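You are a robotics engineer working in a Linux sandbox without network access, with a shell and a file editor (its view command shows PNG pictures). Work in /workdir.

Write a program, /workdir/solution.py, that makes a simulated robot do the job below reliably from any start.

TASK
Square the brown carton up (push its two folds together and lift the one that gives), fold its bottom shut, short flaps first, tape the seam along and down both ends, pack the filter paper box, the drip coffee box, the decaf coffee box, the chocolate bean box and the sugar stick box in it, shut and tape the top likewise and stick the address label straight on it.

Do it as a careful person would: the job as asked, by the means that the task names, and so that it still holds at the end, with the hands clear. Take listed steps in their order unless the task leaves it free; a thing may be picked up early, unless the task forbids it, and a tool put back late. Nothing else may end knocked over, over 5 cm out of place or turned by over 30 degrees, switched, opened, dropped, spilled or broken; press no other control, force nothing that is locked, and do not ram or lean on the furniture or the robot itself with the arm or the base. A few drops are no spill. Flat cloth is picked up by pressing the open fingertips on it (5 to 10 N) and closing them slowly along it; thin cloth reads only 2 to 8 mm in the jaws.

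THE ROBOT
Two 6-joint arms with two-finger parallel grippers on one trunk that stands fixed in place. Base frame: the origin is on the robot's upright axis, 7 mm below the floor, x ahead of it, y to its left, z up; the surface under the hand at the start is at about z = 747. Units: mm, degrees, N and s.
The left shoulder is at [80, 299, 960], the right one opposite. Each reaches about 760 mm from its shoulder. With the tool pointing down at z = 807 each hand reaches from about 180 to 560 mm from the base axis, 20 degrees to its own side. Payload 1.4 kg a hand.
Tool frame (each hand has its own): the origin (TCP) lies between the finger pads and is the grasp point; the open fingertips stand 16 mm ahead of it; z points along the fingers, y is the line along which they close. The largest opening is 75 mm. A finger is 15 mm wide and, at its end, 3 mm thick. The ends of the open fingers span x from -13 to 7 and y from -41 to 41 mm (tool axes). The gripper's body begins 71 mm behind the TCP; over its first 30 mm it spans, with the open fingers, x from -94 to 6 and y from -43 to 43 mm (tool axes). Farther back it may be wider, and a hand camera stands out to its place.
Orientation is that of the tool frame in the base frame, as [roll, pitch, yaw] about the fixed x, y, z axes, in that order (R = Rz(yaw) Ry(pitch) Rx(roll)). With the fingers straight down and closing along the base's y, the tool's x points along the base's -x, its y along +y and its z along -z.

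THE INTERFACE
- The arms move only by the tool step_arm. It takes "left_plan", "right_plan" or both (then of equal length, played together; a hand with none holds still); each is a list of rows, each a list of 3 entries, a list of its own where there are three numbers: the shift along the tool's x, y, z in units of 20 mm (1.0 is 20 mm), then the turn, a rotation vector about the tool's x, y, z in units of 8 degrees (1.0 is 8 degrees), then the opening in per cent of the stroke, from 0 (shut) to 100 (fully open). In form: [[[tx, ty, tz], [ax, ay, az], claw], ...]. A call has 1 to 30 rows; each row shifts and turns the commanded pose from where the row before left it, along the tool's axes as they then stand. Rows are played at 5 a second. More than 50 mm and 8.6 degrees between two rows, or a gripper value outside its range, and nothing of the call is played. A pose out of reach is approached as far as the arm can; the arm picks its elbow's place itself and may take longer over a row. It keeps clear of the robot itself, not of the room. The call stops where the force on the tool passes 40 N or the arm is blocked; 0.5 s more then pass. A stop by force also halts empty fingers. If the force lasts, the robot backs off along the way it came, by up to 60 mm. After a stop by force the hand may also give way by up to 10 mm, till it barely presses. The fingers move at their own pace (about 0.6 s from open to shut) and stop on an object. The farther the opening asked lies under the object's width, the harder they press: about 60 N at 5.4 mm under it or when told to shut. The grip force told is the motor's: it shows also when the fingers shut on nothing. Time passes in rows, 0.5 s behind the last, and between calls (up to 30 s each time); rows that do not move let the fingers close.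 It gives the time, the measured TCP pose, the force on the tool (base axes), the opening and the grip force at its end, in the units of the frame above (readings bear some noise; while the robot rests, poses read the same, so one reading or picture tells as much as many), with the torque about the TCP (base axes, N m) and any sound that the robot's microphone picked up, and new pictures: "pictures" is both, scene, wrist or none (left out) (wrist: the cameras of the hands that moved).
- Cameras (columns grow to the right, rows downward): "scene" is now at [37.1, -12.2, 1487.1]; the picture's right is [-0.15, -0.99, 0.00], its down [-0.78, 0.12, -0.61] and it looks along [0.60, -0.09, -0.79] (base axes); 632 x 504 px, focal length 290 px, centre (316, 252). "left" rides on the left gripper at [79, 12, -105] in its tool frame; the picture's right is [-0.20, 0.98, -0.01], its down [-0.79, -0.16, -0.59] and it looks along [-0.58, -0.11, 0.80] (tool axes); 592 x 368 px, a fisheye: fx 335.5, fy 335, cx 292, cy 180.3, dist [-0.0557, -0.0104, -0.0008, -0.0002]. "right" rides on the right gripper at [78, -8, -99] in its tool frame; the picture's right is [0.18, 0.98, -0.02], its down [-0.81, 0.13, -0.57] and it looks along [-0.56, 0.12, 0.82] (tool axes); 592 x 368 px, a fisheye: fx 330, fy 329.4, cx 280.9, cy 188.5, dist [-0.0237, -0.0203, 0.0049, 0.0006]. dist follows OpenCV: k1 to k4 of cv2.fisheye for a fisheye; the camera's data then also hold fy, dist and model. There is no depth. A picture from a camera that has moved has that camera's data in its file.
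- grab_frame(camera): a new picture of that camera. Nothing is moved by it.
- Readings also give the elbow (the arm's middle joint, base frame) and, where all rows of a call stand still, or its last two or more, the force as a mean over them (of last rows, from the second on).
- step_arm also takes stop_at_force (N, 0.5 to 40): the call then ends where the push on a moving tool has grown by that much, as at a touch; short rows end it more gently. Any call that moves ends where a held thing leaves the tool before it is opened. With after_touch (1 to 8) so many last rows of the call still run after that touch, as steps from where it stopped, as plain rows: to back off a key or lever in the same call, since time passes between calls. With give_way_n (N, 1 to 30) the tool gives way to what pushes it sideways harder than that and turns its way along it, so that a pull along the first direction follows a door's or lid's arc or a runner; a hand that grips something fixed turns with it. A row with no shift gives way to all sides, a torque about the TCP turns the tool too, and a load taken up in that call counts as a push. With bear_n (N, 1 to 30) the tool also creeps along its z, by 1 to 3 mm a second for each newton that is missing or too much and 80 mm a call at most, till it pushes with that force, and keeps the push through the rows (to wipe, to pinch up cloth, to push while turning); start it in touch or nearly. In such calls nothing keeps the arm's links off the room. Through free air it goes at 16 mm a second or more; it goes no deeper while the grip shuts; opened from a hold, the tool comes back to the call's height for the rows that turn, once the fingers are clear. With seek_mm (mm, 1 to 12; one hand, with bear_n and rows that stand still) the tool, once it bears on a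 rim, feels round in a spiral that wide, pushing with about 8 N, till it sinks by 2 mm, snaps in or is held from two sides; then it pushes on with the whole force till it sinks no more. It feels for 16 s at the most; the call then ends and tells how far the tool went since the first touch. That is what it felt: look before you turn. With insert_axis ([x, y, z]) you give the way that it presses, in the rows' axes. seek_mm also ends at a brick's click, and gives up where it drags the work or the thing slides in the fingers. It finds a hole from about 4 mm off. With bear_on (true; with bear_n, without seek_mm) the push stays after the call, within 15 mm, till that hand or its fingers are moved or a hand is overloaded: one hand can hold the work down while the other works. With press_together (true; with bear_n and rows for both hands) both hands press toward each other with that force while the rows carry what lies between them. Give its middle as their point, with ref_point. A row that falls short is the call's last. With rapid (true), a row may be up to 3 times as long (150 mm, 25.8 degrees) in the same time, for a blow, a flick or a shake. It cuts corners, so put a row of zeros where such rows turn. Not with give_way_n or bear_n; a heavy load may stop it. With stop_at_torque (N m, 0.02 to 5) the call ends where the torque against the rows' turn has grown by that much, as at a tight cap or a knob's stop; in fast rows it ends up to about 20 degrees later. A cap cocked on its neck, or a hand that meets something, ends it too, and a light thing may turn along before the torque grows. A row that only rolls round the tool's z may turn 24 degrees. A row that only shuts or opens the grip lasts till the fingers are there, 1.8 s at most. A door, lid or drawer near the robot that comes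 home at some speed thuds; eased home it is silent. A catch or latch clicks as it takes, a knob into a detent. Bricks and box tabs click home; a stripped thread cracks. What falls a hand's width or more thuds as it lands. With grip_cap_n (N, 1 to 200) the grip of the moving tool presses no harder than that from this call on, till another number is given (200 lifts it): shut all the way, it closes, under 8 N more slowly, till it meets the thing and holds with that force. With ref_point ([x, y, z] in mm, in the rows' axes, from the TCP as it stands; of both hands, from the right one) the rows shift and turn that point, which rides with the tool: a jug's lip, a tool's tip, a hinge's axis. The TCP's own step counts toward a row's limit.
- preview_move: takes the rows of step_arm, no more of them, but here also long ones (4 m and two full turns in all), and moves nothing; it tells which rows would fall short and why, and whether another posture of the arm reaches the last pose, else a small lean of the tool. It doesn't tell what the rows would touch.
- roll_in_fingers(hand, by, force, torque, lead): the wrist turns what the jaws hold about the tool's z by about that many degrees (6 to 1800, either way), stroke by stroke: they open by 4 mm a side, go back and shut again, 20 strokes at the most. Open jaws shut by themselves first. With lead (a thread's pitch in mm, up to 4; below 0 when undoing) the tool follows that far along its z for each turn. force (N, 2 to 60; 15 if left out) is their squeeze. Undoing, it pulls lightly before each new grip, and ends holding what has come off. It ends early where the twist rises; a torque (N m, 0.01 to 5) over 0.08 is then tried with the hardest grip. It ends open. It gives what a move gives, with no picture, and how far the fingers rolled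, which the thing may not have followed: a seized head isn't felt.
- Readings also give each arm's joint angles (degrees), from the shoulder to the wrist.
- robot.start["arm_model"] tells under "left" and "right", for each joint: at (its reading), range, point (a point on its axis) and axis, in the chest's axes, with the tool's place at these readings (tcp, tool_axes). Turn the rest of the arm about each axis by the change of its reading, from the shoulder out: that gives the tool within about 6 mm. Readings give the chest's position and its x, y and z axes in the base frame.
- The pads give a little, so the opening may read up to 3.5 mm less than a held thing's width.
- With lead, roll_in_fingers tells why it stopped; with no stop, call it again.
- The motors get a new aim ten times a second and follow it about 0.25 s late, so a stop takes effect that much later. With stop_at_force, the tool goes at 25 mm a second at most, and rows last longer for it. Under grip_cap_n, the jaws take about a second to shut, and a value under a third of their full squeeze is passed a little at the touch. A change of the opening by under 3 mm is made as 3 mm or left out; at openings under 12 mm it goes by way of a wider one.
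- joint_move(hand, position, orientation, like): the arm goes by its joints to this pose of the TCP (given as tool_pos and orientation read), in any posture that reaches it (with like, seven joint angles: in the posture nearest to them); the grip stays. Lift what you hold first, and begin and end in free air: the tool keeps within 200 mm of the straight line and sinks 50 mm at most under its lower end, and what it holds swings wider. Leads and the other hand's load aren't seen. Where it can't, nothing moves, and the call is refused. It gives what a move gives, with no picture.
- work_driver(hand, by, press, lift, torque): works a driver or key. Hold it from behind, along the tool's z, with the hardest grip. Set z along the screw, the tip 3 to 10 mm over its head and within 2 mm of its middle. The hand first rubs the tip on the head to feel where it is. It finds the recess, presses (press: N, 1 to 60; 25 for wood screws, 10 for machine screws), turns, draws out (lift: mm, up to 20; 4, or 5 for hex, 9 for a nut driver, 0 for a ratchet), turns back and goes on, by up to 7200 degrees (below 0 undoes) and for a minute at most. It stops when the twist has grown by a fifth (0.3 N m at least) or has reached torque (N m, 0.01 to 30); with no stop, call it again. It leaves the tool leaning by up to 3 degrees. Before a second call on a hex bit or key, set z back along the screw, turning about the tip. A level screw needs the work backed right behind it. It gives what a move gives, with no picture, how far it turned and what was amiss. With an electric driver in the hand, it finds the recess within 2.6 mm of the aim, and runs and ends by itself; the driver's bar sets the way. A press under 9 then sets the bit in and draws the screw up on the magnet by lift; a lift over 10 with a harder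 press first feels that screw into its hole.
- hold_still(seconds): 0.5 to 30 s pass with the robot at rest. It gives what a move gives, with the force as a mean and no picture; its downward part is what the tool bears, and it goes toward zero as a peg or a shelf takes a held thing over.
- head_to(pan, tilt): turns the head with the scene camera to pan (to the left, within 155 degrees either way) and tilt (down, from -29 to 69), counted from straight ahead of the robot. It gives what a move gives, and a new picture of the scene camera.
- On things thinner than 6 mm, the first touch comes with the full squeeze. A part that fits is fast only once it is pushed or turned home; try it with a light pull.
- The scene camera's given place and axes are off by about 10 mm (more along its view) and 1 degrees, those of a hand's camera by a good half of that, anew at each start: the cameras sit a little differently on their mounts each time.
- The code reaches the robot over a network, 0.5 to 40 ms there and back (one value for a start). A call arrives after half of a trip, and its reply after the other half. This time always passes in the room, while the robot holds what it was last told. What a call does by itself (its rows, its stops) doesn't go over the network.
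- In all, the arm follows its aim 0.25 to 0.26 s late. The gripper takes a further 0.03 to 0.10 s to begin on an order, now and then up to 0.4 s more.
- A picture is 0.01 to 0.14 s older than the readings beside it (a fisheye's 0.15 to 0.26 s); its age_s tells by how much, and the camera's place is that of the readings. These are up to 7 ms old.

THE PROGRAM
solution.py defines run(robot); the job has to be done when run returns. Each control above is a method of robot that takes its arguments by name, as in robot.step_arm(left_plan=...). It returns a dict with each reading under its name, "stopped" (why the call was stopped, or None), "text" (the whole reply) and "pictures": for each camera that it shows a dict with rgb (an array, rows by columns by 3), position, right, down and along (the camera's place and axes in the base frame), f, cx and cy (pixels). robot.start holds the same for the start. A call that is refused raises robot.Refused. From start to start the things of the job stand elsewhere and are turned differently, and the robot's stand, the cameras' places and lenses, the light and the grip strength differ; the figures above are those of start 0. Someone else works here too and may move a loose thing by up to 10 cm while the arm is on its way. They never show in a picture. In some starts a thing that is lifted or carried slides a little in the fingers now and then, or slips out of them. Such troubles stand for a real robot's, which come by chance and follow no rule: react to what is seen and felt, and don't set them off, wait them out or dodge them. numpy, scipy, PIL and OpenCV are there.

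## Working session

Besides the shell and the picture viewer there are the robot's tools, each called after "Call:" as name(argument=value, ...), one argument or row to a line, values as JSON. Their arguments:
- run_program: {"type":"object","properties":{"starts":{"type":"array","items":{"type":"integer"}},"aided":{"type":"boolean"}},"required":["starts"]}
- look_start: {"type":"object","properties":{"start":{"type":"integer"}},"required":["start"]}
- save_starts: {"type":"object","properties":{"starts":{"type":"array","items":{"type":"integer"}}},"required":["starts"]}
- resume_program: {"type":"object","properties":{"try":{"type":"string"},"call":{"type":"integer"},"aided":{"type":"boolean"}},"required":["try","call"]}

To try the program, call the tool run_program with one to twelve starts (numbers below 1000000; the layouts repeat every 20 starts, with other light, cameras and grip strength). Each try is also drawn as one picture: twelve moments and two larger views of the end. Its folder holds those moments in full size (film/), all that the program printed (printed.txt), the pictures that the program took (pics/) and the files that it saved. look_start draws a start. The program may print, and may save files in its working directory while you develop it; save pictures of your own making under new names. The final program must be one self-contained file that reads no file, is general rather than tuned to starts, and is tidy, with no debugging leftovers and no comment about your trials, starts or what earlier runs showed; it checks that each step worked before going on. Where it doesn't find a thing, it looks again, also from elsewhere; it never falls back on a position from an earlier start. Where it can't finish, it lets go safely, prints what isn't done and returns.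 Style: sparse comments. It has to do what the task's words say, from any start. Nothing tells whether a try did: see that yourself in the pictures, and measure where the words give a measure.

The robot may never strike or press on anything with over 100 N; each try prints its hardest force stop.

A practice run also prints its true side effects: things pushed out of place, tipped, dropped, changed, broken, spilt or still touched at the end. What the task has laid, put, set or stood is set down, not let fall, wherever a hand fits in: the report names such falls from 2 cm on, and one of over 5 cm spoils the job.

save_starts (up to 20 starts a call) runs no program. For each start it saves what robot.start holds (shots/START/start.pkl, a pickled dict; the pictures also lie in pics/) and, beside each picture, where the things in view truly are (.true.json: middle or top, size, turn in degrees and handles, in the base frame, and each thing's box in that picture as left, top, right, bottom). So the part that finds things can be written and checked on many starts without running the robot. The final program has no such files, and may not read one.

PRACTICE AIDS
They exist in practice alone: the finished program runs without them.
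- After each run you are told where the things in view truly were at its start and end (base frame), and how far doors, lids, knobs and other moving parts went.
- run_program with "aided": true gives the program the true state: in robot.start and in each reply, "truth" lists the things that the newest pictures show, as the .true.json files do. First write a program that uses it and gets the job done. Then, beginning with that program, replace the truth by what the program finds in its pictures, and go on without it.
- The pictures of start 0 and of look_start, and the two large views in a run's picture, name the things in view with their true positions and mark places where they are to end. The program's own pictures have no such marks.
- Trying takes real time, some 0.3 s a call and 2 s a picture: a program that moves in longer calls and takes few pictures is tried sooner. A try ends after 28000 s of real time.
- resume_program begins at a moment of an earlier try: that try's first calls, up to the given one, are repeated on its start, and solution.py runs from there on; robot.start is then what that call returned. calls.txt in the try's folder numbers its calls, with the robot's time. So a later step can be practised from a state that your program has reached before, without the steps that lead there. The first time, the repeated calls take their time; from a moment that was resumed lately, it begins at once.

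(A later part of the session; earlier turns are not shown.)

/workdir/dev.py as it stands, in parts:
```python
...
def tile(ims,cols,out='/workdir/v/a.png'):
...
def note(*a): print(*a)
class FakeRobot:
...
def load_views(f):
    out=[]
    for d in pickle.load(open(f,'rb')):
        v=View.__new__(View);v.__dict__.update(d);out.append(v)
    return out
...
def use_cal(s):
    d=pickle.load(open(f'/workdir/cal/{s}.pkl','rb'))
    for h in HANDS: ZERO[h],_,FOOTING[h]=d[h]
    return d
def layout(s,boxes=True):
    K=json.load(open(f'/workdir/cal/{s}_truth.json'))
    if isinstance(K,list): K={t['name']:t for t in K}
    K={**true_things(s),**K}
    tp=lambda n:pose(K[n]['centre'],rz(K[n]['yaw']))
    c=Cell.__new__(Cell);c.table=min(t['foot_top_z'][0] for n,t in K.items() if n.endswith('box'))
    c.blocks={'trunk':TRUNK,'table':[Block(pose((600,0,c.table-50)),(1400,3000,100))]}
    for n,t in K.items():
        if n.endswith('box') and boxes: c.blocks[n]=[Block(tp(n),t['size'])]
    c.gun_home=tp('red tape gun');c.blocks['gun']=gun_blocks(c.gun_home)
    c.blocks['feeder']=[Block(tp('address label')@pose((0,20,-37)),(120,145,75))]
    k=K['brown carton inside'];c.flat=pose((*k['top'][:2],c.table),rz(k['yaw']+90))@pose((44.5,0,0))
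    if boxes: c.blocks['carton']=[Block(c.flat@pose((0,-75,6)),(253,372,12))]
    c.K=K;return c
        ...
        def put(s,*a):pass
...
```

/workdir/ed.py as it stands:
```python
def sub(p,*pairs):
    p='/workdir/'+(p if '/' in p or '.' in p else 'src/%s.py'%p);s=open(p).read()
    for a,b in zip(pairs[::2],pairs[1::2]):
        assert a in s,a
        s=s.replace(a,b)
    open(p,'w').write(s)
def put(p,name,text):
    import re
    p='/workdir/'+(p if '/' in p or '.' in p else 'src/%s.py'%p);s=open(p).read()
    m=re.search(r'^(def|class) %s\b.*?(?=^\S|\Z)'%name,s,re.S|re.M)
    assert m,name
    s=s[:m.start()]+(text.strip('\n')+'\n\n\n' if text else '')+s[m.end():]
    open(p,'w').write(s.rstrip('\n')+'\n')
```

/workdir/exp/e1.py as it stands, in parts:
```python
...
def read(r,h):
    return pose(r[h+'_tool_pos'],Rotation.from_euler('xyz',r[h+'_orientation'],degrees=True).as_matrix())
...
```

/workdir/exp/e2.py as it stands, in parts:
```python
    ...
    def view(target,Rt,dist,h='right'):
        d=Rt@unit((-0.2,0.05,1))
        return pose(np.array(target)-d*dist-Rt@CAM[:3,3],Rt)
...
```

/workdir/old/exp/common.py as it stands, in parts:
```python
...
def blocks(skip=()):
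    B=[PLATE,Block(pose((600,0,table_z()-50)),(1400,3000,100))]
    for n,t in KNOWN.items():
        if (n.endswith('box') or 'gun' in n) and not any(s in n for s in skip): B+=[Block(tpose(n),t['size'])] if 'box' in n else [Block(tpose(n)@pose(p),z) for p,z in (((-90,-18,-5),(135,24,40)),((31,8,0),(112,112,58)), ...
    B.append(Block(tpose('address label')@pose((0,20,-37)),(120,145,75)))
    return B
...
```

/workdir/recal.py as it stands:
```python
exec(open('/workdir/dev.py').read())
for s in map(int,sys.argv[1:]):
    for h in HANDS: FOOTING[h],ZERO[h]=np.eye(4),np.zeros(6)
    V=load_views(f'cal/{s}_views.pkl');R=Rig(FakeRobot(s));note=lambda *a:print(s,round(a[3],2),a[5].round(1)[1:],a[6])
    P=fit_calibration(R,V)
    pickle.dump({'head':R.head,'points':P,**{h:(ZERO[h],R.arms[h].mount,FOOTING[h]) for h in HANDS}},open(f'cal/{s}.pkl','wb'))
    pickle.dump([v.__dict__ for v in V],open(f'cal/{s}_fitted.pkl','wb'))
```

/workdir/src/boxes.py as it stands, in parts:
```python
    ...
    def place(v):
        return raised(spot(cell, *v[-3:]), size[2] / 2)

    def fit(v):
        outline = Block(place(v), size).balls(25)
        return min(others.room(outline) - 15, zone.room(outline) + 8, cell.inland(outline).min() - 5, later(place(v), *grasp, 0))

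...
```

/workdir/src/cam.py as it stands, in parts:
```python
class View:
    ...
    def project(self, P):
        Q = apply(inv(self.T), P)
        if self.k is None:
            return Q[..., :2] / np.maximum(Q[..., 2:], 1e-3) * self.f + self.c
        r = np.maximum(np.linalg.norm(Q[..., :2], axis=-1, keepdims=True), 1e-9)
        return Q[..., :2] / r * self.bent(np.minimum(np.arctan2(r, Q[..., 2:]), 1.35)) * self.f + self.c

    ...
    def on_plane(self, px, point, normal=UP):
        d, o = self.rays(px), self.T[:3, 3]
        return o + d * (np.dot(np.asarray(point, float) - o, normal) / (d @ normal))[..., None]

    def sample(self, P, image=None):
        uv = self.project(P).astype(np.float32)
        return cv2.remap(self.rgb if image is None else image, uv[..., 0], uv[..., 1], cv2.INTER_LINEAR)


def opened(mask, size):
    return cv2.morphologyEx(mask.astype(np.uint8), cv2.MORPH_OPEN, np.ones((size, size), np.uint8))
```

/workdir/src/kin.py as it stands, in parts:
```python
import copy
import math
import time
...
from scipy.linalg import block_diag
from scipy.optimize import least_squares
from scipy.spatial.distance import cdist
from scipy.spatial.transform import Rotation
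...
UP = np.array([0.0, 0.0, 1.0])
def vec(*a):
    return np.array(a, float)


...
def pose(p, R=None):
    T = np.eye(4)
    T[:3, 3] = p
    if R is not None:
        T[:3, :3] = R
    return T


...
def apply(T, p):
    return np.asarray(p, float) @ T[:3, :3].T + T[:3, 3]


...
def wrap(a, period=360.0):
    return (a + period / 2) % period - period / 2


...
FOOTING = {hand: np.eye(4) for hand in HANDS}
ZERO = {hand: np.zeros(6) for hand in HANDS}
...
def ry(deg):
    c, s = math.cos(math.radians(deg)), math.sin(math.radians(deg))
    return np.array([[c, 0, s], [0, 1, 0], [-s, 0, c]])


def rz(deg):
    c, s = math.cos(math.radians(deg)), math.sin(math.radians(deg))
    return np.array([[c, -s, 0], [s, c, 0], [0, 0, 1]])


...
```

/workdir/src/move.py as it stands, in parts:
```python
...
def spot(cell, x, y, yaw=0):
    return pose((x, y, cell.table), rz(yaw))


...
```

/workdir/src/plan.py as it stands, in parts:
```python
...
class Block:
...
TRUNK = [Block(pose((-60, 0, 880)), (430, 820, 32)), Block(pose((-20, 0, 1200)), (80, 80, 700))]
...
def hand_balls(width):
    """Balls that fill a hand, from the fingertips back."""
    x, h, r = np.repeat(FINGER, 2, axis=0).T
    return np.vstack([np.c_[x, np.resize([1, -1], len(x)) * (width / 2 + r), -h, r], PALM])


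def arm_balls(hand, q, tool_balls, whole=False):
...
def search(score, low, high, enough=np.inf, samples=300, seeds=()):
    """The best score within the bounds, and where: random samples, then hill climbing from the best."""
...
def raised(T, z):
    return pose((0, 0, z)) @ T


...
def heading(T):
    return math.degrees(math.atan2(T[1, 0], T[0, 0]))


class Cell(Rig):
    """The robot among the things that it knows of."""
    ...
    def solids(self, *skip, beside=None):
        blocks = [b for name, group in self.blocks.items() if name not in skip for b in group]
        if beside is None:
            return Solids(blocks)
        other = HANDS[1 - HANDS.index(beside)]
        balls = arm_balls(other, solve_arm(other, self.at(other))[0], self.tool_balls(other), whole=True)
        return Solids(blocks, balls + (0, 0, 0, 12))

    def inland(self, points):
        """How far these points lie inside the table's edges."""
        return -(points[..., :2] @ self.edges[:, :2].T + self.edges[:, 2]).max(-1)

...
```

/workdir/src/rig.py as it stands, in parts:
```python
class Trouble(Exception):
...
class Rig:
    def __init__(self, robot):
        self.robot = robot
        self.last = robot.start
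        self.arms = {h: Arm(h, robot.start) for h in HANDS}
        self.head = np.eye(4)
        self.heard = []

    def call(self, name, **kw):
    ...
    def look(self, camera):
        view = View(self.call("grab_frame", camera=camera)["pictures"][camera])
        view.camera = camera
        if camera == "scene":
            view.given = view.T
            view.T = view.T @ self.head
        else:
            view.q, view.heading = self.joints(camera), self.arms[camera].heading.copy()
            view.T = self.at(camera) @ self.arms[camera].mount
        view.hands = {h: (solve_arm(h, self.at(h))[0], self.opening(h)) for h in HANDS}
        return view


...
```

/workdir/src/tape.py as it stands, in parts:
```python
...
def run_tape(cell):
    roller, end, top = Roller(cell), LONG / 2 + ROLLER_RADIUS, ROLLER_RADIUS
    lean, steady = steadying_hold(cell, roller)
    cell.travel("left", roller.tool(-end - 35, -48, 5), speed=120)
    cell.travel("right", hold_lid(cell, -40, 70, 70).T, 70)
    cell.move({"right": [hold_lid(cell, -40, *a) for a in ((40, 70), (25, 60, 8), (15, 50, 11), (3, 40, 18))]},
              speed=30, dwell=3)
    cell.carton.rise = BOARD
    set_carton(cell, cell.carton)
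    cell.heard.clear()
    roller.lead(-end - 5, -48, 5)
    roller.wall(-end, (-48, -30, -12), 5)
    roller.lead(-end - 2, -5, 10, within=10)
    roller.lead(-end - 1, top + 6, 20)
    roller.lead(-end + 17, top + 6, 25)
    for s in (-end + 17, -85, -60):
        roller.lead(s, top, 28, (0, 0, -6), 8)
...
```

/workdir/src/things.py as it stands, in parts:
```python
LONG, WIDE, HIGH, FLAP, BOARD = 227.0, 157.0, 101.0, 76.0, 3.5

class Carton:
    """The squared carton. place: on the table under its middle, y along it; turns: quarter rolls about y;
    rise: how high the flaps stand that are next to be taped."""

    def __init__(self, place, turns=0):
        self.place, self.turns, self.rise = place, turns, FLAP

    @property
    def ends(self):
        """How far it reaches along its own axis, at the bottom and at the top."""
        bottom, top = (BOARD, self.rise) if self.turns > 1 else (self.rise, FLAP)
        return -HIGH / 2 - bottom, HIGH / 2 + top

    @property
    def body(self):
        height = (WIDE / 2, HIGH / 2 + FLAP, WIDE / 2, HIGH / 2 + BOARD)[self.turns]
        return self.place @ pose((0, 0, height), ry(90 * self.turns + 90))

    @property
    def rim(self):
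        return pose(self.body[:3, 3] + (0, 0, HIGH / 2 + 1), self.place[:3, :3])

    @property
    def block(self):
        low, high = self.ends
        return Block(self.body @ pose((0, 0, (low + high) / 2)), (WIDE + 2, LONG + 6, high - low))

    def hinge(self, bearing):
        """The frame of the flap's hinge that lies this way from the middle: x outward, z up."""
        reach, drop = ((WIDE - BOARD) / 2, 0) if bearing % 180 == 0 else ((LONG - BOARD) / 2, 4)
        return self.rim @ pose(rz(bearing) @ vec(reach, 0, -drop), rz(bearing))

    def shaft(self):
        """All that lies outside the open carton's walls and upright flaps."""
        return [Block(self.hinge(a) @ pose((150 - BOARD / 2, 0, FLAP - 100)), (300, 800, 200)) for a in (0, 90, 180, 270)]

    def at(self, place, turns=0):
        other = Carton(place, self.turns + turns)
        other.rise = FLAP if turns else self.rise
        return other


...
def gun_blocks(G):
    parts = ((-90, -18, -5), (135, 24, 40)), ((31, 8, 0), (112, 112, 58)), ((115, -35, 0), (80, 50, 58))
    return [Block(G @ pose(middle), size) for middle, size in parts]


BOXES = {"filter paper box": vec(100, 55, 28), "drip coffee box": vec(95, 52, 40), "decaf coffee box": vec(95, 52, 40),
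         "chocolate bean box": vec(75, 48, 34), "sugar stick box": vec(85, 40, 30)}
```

View /workdir/v/a.png

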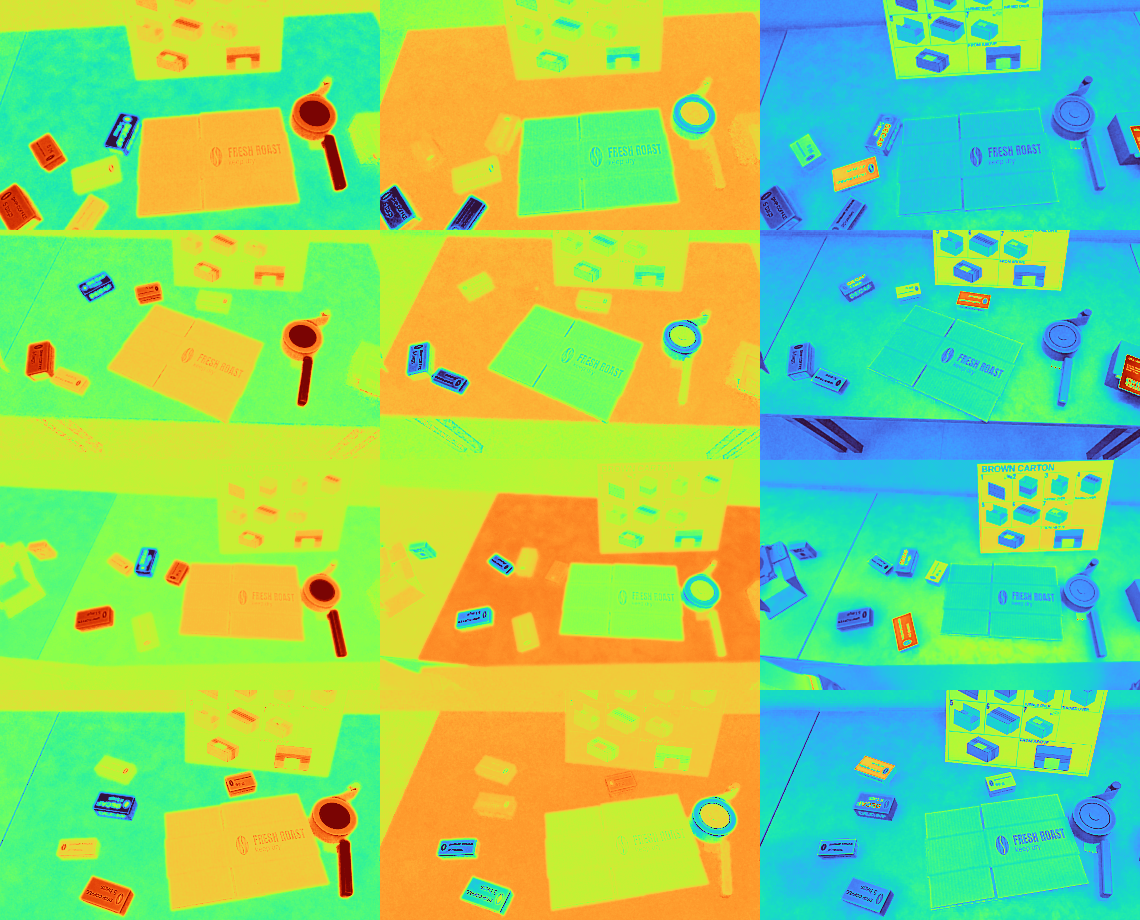

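```bash
cd /workdir
python3 - <<'EOF'
from ed import *
put('things','Carton','''
class Carton:
    """The squared carton. place: on the table under its middle, y along it; turns: quarter rolls about y;
    flaps: how far the short and long ones are folded, at the bottom and at the top."""

    def __init__(self, place, turns=0, flaps=None, shear=0.0):
        self.place, self.turns, self.shear = place, turns, shear
        self.flaps = np.array([[90 * (turns > 1)] * 2, [0, 0]] if flaps is None else flaps, float)

    def at(self, place, turns=0):
        return Carton(place, self.turns + turns, self.flaps, self.shear)

    @property
    def ends(self):
        """How far it reaches along its own axis, at the bottom and at the top."""
        return vec(-1, 1) * (HIGH / 2 + np.maximum(FLAP * np.cos(np.radians(self.flaps.min(1))), BOARD))

    @property
    def body(self):
        height = (WIDE / 2, HIGH / 2 + FLAP, WIDE / 2, HIGH / 2 + 2)[self.turns]
        return self.place @ pose((0, 0, height), ry(90 * self.turns + 90))

    @property
    def rim(self):
        return pose(self.body[:3, 3] + (0, 0, HIGH / 2 + 1), self.place[:3, :3])

    @property
    def block(self):
        low, high = self.ends
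        return Block(self.body @ pose((0, 0, (low + high) / 2)), (WIDE + 2, LONG + 6, high - low))

    def hinge(self, bearing):
        """The frame of the flap's hinge that lies this way from the middle: x outward, z up."""
        reach, drop = ((WIDE - BOARD) / 2, 0) if bearing % 180 == 0 else ((LONG - BOARD) / 2, 4)
        return self.rim @ pose(rz(bearing) @ vec(reach, 0, -drop), rz(bearing))

    def shaft(self):
        """All that lies outside the open carton's walls and upright flaps."""
        return [Block(self.hinge(a) @ pose((150 - BOARD / 2, 0, FLAP - 100)), (300, 800, 200)) for a in (0, 90, 180, 270)]

    def parts(self):
        corners = Block(np.eye(4), (WIDE, LONG, HIGH)).corners()
        parts = [corners]
        for end, angles in zip((-1, 1), np.radians(self.flaps)):
            for axis, angle in zip((1, 0), angles):
                for s in (-1, 1):
                    edge = corners[(corners[:, 2] * end > 0) & (corners[:, axis] * s > 0)]
                    parts.append(np.vstack([edge, edge + FLAP * (end * math.cos(angle) * UP - s * math.sin(angle) * np.eye(3)[axis])]))
        skewed = self.body.copy()
        skewed[:3, 0] = skewed[:3, :3] @ rz(self.shear)[:, 0]
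        return [apply(skewed, p) for p in parts]
''')
sub('tape','    cell.carton.rise = BOARD\n','    cell.carton.flaps[cell.carton.turns // 2] = 90\n')
sub('kin','from scipy.spatial.distance','from scipy.spatial import ConvexHull\nfrom scipy.spatial.distance')
sub('rig','        self.heard = []\n','        self.white = {}\n        self.heard = []\n',
 '        view.camera = camera\n','        view.camera, view.white = camera, self.white.get(camera)\n')
sub('cam','''    def sample(self, P, image=None):
        uv = self.project(P).astype(np.float32)
        return cv2.remap(self.rgb if image is None else image, uv[..., 0], uv[..., 1], cv2.INTER_LINEAR)
''','''    def sample(self, P, image=None):
        uv = self.project(P).astype(np.float32)
        return cv2.remap(self.rgb if image is None else image, uv[..., 0], uv[..., 1], cv2.INTER_LINEAR)

    def cover(self, parts, grow=0):
        """The pixels that these convex parts cover."""
        mask = np.zeros(self.rgb.shape[:2], np.uint8)
        for part in parts:
            cv2.fillConvexPoly(mask, cv2.convexHull(np.clip(8 * self.project(part), -1e5, 1e5).astype(np.int32)), 1, shift=3)
        return cv2.dilate(mask, np.ones((2 * grow + 1,) * 2, np.uint8)) > 0
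''')
EOF
cat > src/see.py <<'EOF'


# Hue, saturation and lightness ranges, in log chromaticity about the camera's white.
COLOURS = {"table": (95, 160, 0.14, 9, 0), "carton": (-82, -30, 0.12, 0.58, 0), "red": (-30, 3, 0.5, 9, 0),
           "roll": (-75, -30, 0.45, 9, 0), "label": (-180, 180, 0, 0.17, 1.45), "sheet": (-180, 180, 0, 0.2, 1.1),
           "filter paper box": (-180, 180, 0, 0.16, 0.45), "drip coffee box": (-72, -40, 0.55, 9, 0),
           "decaf coffee box": (163, 200, 0.33, 9, 0), "chocolate bean box": (4, 60, 0.2, 0.8, 0),
           "sugar stick box": (-105, -72, 0.45, 9, 0)}


def chroma(view):
    smooth = cv2.GaussianBlur(view.rgb.astype(np.float32), (0, 0), 0.7)
    logs = np.log(smooth + 8)
    return logs[..., 0] - logs[..., 1] + 1j * (logs[..., 2] - logs[..., 1]), smooth.mean(2)


def white_balance(views):
    """A camera's tint on white things, and the lightness of the table."""
    tint, light = (np.array(a) for a in zip(*map(chroma, views)))
    pale = (np.abs(tint - (0.06 - 0.12j)) < 0.22) & (light < 225)
    pale &= light > np.percentile(light[pale], 96)
    white = np.median(tint[pale].real) + 1j * np.median(tint[pale].imag)
    return white, np.median(light[((tint - white) * np.exp(-2.3j)).real > 0.2])


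def coloured(view, name):
    if not hasattr(view, "tones"):
        tint, light = chroma(view)
        view.tones = np.angle(tint - view.white[0], deg=True), np.abs(tint - view.white[0]), light / view.white[1]
    (hue, strength, light), (first, last, weakest, strongest, darkest) = view.tones, COLOURS[name]
    return ((hue - first) % 360 <= last - first) & (strength >= weakest) & (strength < strongest) & (light > darkest)


def blobs(mask, least):
    """The mask's patches, largest first, each as its outline."""
    outlines = cv2.findContours(mask.astype(np.uint8), cv2.RETR_EXTERNAL, cv2.CHAIN_APPROX_NONE)[0]
    return [c[:, 0] for c in sorted(outlines, key=cv2.contourArea, reverse=True) if cv2.contourArea(c) >= least]


def filled(view, outlines):
    return cv2.drawContours(np.zeros(view.rgb.shape[:2], np.uint8), list(outlines), -1, 1, -1) > 0


def hidden(cell, view, point=None, skip=()):
    """The pixels that the robot covers, and known things that are nearer than the point."""
    eye = view.T[:3, 3]
    mask = view.cover([TRUNK[0].corners()] * (view.camera == "scene"), 2).astype(np.uint8)
    for hand, (q, width) in view.hands.items():
        balls = arm_balls(hand, q, hand_balls(width), whole=True)
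        for *centre, radius in balls[:32] if hand == view.camera else balls:
            if (centre - eye) @ view.T[:3, 2] > radius:
                at = view.project(centre + (radius + 5) * np.vstack([view.T[:3, :3].T, np.zeros(3)]))
                cv2.circle(mask, tuple(at[3].astype(int).tolist()), int(np.linalg.norm(at - at[3], axis=1).max() * 1.1) + 1, 1, -1)
    if point is not None:
        nearer = [b for b in cell.solids("table", "trunk", *skip).blocks if b.T[2, 3] + b.size.max() / 2 > point[2]
                  and np.linalg.norm(b.T[:3, 3] - eye) < np.linalg.norm(point - eye) and (b.T[:3, 3] - eye) @ view.T[:3, 2] > 30]
        mask |= view.cover([b.balls(60)[:, :3] for b in nearer])
    return mask > 0


def match(view, weights, shape, start, span, samples=60):
    """The parameters at which the convex parts shape(v) cover the most weight, and the mean weight covered."""
    start, span = np.array(start, float), np.array(span, float)
    seen = view.project(np.vstack([p for step in np.vstack([np.diag(span), -np.diag(span) / 2, -np.diag(span)]) for p in shape(start + step)]))
    low, high = (np.clip(p, 0, weights.shape[::-1]).astype(int) for p in (seen.min(0) - 8, seen.max(0) + 8))
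    if (high - low).min() < 4:
        return start, -1.0
    zoom = 360 / (high - low).max()
    field = cv2.GaussianBlur(weights[low[1]:high[1], low[0]:high[0]].astype(np.float32), (0, 0), max(0.9, 2 / zoom))
    field = cv2.resize(field, None, fx=zoom, fy=zoom)

    def drawn(v):
        canvas, parts = np.zeros(field.shape, np.uint8), shape(v)
        points = 8 * ((view.project(np.vstack(parts)) - low + 0.5) * zoom - 0.5)
        for part in np.split(np.clip(points, -1e5, 1e5).astype(np.int32), np.cumsum([len(p) for p in parts])[:-1]):
            cv2.fillConvexPoly(canvas, cv2.convexHull(part), 1, shift=3)
        return canvas

    def score(v):
        canvas = drawn(v)
        return (cv2.mean(field, canvas)[0] - 0.002 * np.sum(((v - start) / span) ** 2)) * cv2.countNonZero(canvas)

    v = search(score, start - span, start + span, samples=samples, seeds=[start])[1]
    for step in (3.0, -1.5):
        simplex = v + step * np.vstack([np.zeros(len(v)), np.eye(len(v))])
        v = minimize(lambda u: -score(u), v, method="Nelder-Mead", options={"initial_simplex": simplex, "xatol": 0.1, "fatol": 9}).x
    return v, cv2.mean(field, drawn(v))[0]


def weighed(mask, covered):
    return np.where(mask, 1.0, np.where(covered, 0.0, -1.0))


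def on_table(cell, view, outline, height=0.0):
    return view.on_plane(outline, (0, 0, cell.table + height))


def footprint(points):
    """Middle, turn of the longer side, and sides of the smallest rectangle round the points."""
    (x, y), (a, b), turn = cv2.minAreaRect(points[:, :2].astype(np.float32))
    return vec(x, y, wrap(turn + 90 * (b > a), 180)), max(a, b), min(a, b)


def patches(cell, view, mask, height, sizes):
    """The mask's patches over the table whose longer side lies within the sizes, with their footprints."""
    for outline in blobs(mask, 12):
        if view.rays(outline)[:, 2].max() < -0.1:
            middle, length, _ = footprint(on_table(cell, view, outline, height))
            if sizes[0] < length < sizes[1] and cell.inland(middle) > -60:
                yield outline, middle


def find_table(cell, view, points):
    over = points[(np.abs(points[:, :2] - (430, 50)) < (280, 380)).all(1) & (np.abs(points[:, 2] - 755) < 50), 2]
    cell.table = max(over, key=lambda z: np.sum(np.abs(over - z) < 2)) - 10
    top = opened(coloured(view, "table") & ~hidden(cell, view), 3) > 0
    top &= view.tones[1] > 0.6 * np.median(view.tones[1][top])
    outlines = blobs(opened(top, 3), 1500)
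    if not outlines:
        raise Trouble("the table is not in sight")
    cell.edges = ConvexHull(on_table(cell, view, outlines[0])[:, :2]).equations
    for outline in blobs(opened(filled(view, blobs(coloured(view, "sheet"), 1500)), 25), 1500):
        lower = outline[outline[:, 1] > outline[:, 1].max() - 70]
        hull = cv2.approxPolyDP(cv2.convexHull(on_table(cell, view, lower)[:, :2].astype(np.float32)), 20, True)[:, 0]
        sides = [(a, b) for a, b in zip(hull, np.roll(hull, 1, 0)) if abs(a[1] - b[1]) > 200 and cell.inland((a + b) / 2) > 0]
        if sides:
            a, b = min(sides, key=lambda ends: ends[0][0] + ends[1][0])
            turn = wrap(math.degrees(math.atan2(*(a - b)[::-1])) - 90, 180)
            v = match(view, weighed(filled(view, blobs(coloured(view, "sheet"), 1500)), False),
                      lambda v: [sheet_block(spot(cell, *v)).corners()], (*(a + b) / 2, turn), (40, 60, 12))[0]
            cell.blocks["sheet"] = [sheet_block(spot(cell, *v))]


def find_flat(cell, view):
    mask = opened(coloured(view, "carton"), 3)
    for outline, middle in patches(cell, view, opened(mask & (cell.inland(ground(cell, view)) > 0), 9), 8, (250, 520)):
        v, quality = match(view, carton_weights(cell, view, vec(*middle[:2], cell.table)),
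                           lambda v: [flat_block(spot(cell, *v)).corners()],
                           (*(middle[:2] + 75 * rz(wrap(middle[2] - 90, 180))[:2, 1]), wrap(middle[2] - 90, 180)), (40, 50, 20))
        note('flat', v, round(quality, 2))
        if quality > 0.8:
            return spot(cell, *v)


def ground(cell, view):
    rays = view.rays(np.dstack(np.indices(view.rgb.shape[:2])[::-1]))
    return view.T[:3, 3] + rays * ((cell.table - view.T[2, 3]) / np.minimum(rays[..., 2:], -0.01))


def carton_weights(cell, view, middle):
    """Brown counts for less where the room beyond the table, or the tape roll, may be brown too."""
    weights = weighed(opened(coloured(view, "carton"), 2), hidden(cell, view, middle, ["carton"]))
    doubtful = (cell.inland(ground(cell, view)) < 0) | view.cover([b.corners() for b in cell.blocks.get("gun", [])])
    return np.where(doubtful & (weights > 0), 0.3, weights)


def find_gun_in(cell, view):
    mask = coloured(view, "red")
    found = [middle[:2] for _, middle in patches(cell, view, opened(mask, 2), 48, (60, 190))]
    for hub, handle in itertools.permutations(found, 2):
        if 100 < np.linalg.norm(hub - handle) < 155:
            turn = math.degrees(math.atan2(*(hub - handle)[::-1])) - 14
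            v, quality = match(view, weighed(mask, hidden(cell, view)), lambda v: gun_parts(raised(spot(cell, *v), 29))[:2],
                               (*(hub - rz(turn)[:2, :2] @ (31, 12)), turn), (15, 15, 10), 10)
            note('gun', v, round(quality, 2))
            if quality > 0.65:
                return raised(spot(cell, *v), 29)


def find_label_in(cell, view):
    mask = opened(coloured(view, "label"), 2)
    for outline, middle in patches(cell, view, mask, FEEDER[2], (70, 135)):
        face = filled(view, [cv2.convexHull(outline)])
        around = (cv2.dilate(face.astype(np.uint8), np.ones((11, 11), np.uint8)) > 0) & ~face
        if np.mean(view.tones[2][around] < 0.75) > 0.3 and np.mean(coloured(view, "table")[around]) < 0.75:
            v, quality = match(view, weighed(face, hidden(cell, view)), lambda v: [Block(raised(spot(cell, *v), FEEDER[2]), LABEL).corners()],
                               middle, (15, 15, 20), 10)
            note('label', v, round(quality, 2))
            if quality > 0.75:
                return raised(spot(cell, *v), FEEDER[2])


def find_box_in(cell, view, name):
    others = [b.corners() for n in ("gun", "feeder", "sheet") for b in cell.blocks.get(n, [])]
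    others += [b.corners() for n in BOXES if n != name and name == "filter paper box" for b in cell.blocks.get(n, [])]
    mask = opened(coloured(view, name) & ~view.cover(others, 1) & ~hidden(cell, view), 2 + (name == "filter paper box"))
    mask = cv2.morphologyEx(mask, cv2.MORPH_CLOSE, np.ones((3, 3), np.uint8))
    fits = []
    for outline, middle in patches(cell, view, mask, 20, (35, 190)):
        patch = filled(view, [cv2.convexHull(outline)])
        if np.percentile(view.tones[2][patch], 85) < (1.3 if name == "filter paper box" else 0.5):
            continue
        weights = weighed(patch, hidden(cell, view, vec(*middle[:2], cell.table), [name]))
        for order in ((0, 1, 2), (0, 2, 1), (1, 2, 0)):
            size = BOXES[name][list(order)]
            v, _ = match(view, weights, lambda v: [lying(cell, v, size).corners()], middle, (25, 25, 90), 40)
            drawn = view.cover([lying(cell, v, size).corners()])
            overlap = np.sum(drawn & patch) / (np.sum(patch | drawn & (weights < 0)) + 0.3 * np.sum(drawn & (weights == 0)))
            fits.append((overlap - 0.05 * (order[2] != 2), lying(cell, v, size)))
            if overlap > 0.86:
                break
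    quality, block = max(fits, key=lambda fit: fit[0], default=(0, None))
    note(name[:5], round(quality, 2), len(fits))
    return block if quality > 0.68 else None


def lying(cell, v, size):
    return Block(raised(spot(cell, *v), size[2] / 2), size)
EOF
cat >> src/things.py <<'EOF'
LABEL, FEEDER = vec(100, 76, 0), vec(118, 120, 75)
RING = np.array([[math.cos(a), math.sin(a), 0] for a in np.linspace(0, 2 * math.pi, 24, endpoint=False)])


def gun_parts(G):
    """The red handle, the red face of the hub, and the roll."""
    roll = np.vstack([55 * RING + (31, 12, z) for z in (-25, 25)])
    return [Block(G @ pose((-90, -18, -5)), (131, 22, 34)).corners(), apply(G, 38 * RING + (31, 12, 27)), apply(G, roll)]


def flat_block(flat):
    return Block(flat @ pose((0, -75, 5)), (253, 372, 10))


def sheet_block(foot):
    return Block(foot @ pose((0, 0, 0), ry(28)) @ pose((2, 0, 148)), (4, 420, 297))


def feeder_blocks(label):
    return [Block(label @ pose((33, 0, -FEEDER[2] / 2)), FEEDER), Block(label, LABEL + (0, 0, 4))]
EOF
python3 - <<'EOF'
from ed import *
sub('kin','import math','import itertools\nimport math','import least_squares','import least_squares, minimize')
EOF
echo "kin cam rig calib plan things see move fold tape boxes" > src/ORDER
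cat > tsee.py <<'EOF'
exec(open('/workdir/dev.py').read())
Q=[];note=lambda *a:Q.append(a[2] if a[0] in('flat','gun','label') else a[1])
def draw(v,parts,k=3):
    im=cv2.resize(v.rgb,None,fx=k,fy=k,interpolation=cv2.INTER_CUBIC)
    for p in parts: cv2.polylines(im,[cv2.convexHull((((v.project(p)+.5)*k-.5)*8).astype(np.int32))],True,(0,255,0),1,cv2.LINE_AA,3)
    return im
ims=[]
for s in map(int,sys.argv[1:]):
    d=use_cal(s);V=load_views(f'cal/{s}_fitted.pkl');t=layout(s);t0=time.time();Q.clear()
    c=Cell(FakeRobot(s));v=V[-1];v.white=white_balance(V[-3:])
    find_table(c,v,d['points'])
    G=find_gun_in(c,v);c.blocks['gun']=gun_blocks(G)
    L=find_label_in(c,v)
    if L is not None: c.blocks['feeder']=feeder_blocks(L)
    F=find_flat(c,v);c.blocks['carton']=[flat_block(F)]
    pairs=[(F,t.flat),(G,t.gun_home),(L,pose(t.K['address label']['centre'],rz(t.K['address label']['yaw']+90)))]
    for n in list(BOXES)[::-1]:
        b=find_box_in(c,v,n)
        if b: c.blocks[n]=[b]
        pairs.append((b and b.T,t.blocks[n][0].T))
    ok=[(a,b) for a,b in pairs if a is not None]
    r=least_squares(lambda x:np.ravel([(apply(pose((*x[:2],0),rz(x[2])),a[:3,3])-b[:3,3])[:2] for a,b in ok]),np.zeros(3),loss='soft_l1')
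    print(s,'z%.0f'%(c.table-t.table),r.x.round().astype(int),' '.join('--' if a is None else '%.0f,%.0f,%.0f'%(*(apply(pose((*r.x[:2],0),rz(r.x[2])),a[:3,3])-b[:3,3])[:2],wrap(heading(a)+r.x[2]-heading(b),180))+'!'*int(abs(a[2,3]-c.table-b[2,3]+t.table)>2) for a,b in pairs).replace('-0','0'),'|',*[int(100*q) for q in Q],'|',round(time.time()-t0))
    ims.append(draw(v,[b.corners() for n,g in c.blocks.items() if n not in('trunk','gun') for b in g]+gun_parts(G))[300:1230,210:1750])
if len(ims)<3: tile(ims,1)
EOF
export OMP_NUM_THREADS=1; python3 recal.py 0 1 2 3 4 5 6 7 8 9 > /tmp/o1 & python3 recal.py 10 11 12 13 14 15 16 17 18 19 > /tmp/o2; wait; python3 tsee.py 8
```

```text
Traceback (most recent call last):
  File "/workdir/tsee.py", line 12, in <module>
    G=find_gun_in(c,v);c.blocks['gun']=gun_blocks(G)
                                       ~~~~~~~~~~^^^
  File "<string>", line 67, in gun_blocks
ValueError: matmul: Input operand 0 does not have enough dimensions (has 0, gufunc core with signature (n?,k),(k,m?)->(n?,m?) requires 1)
```

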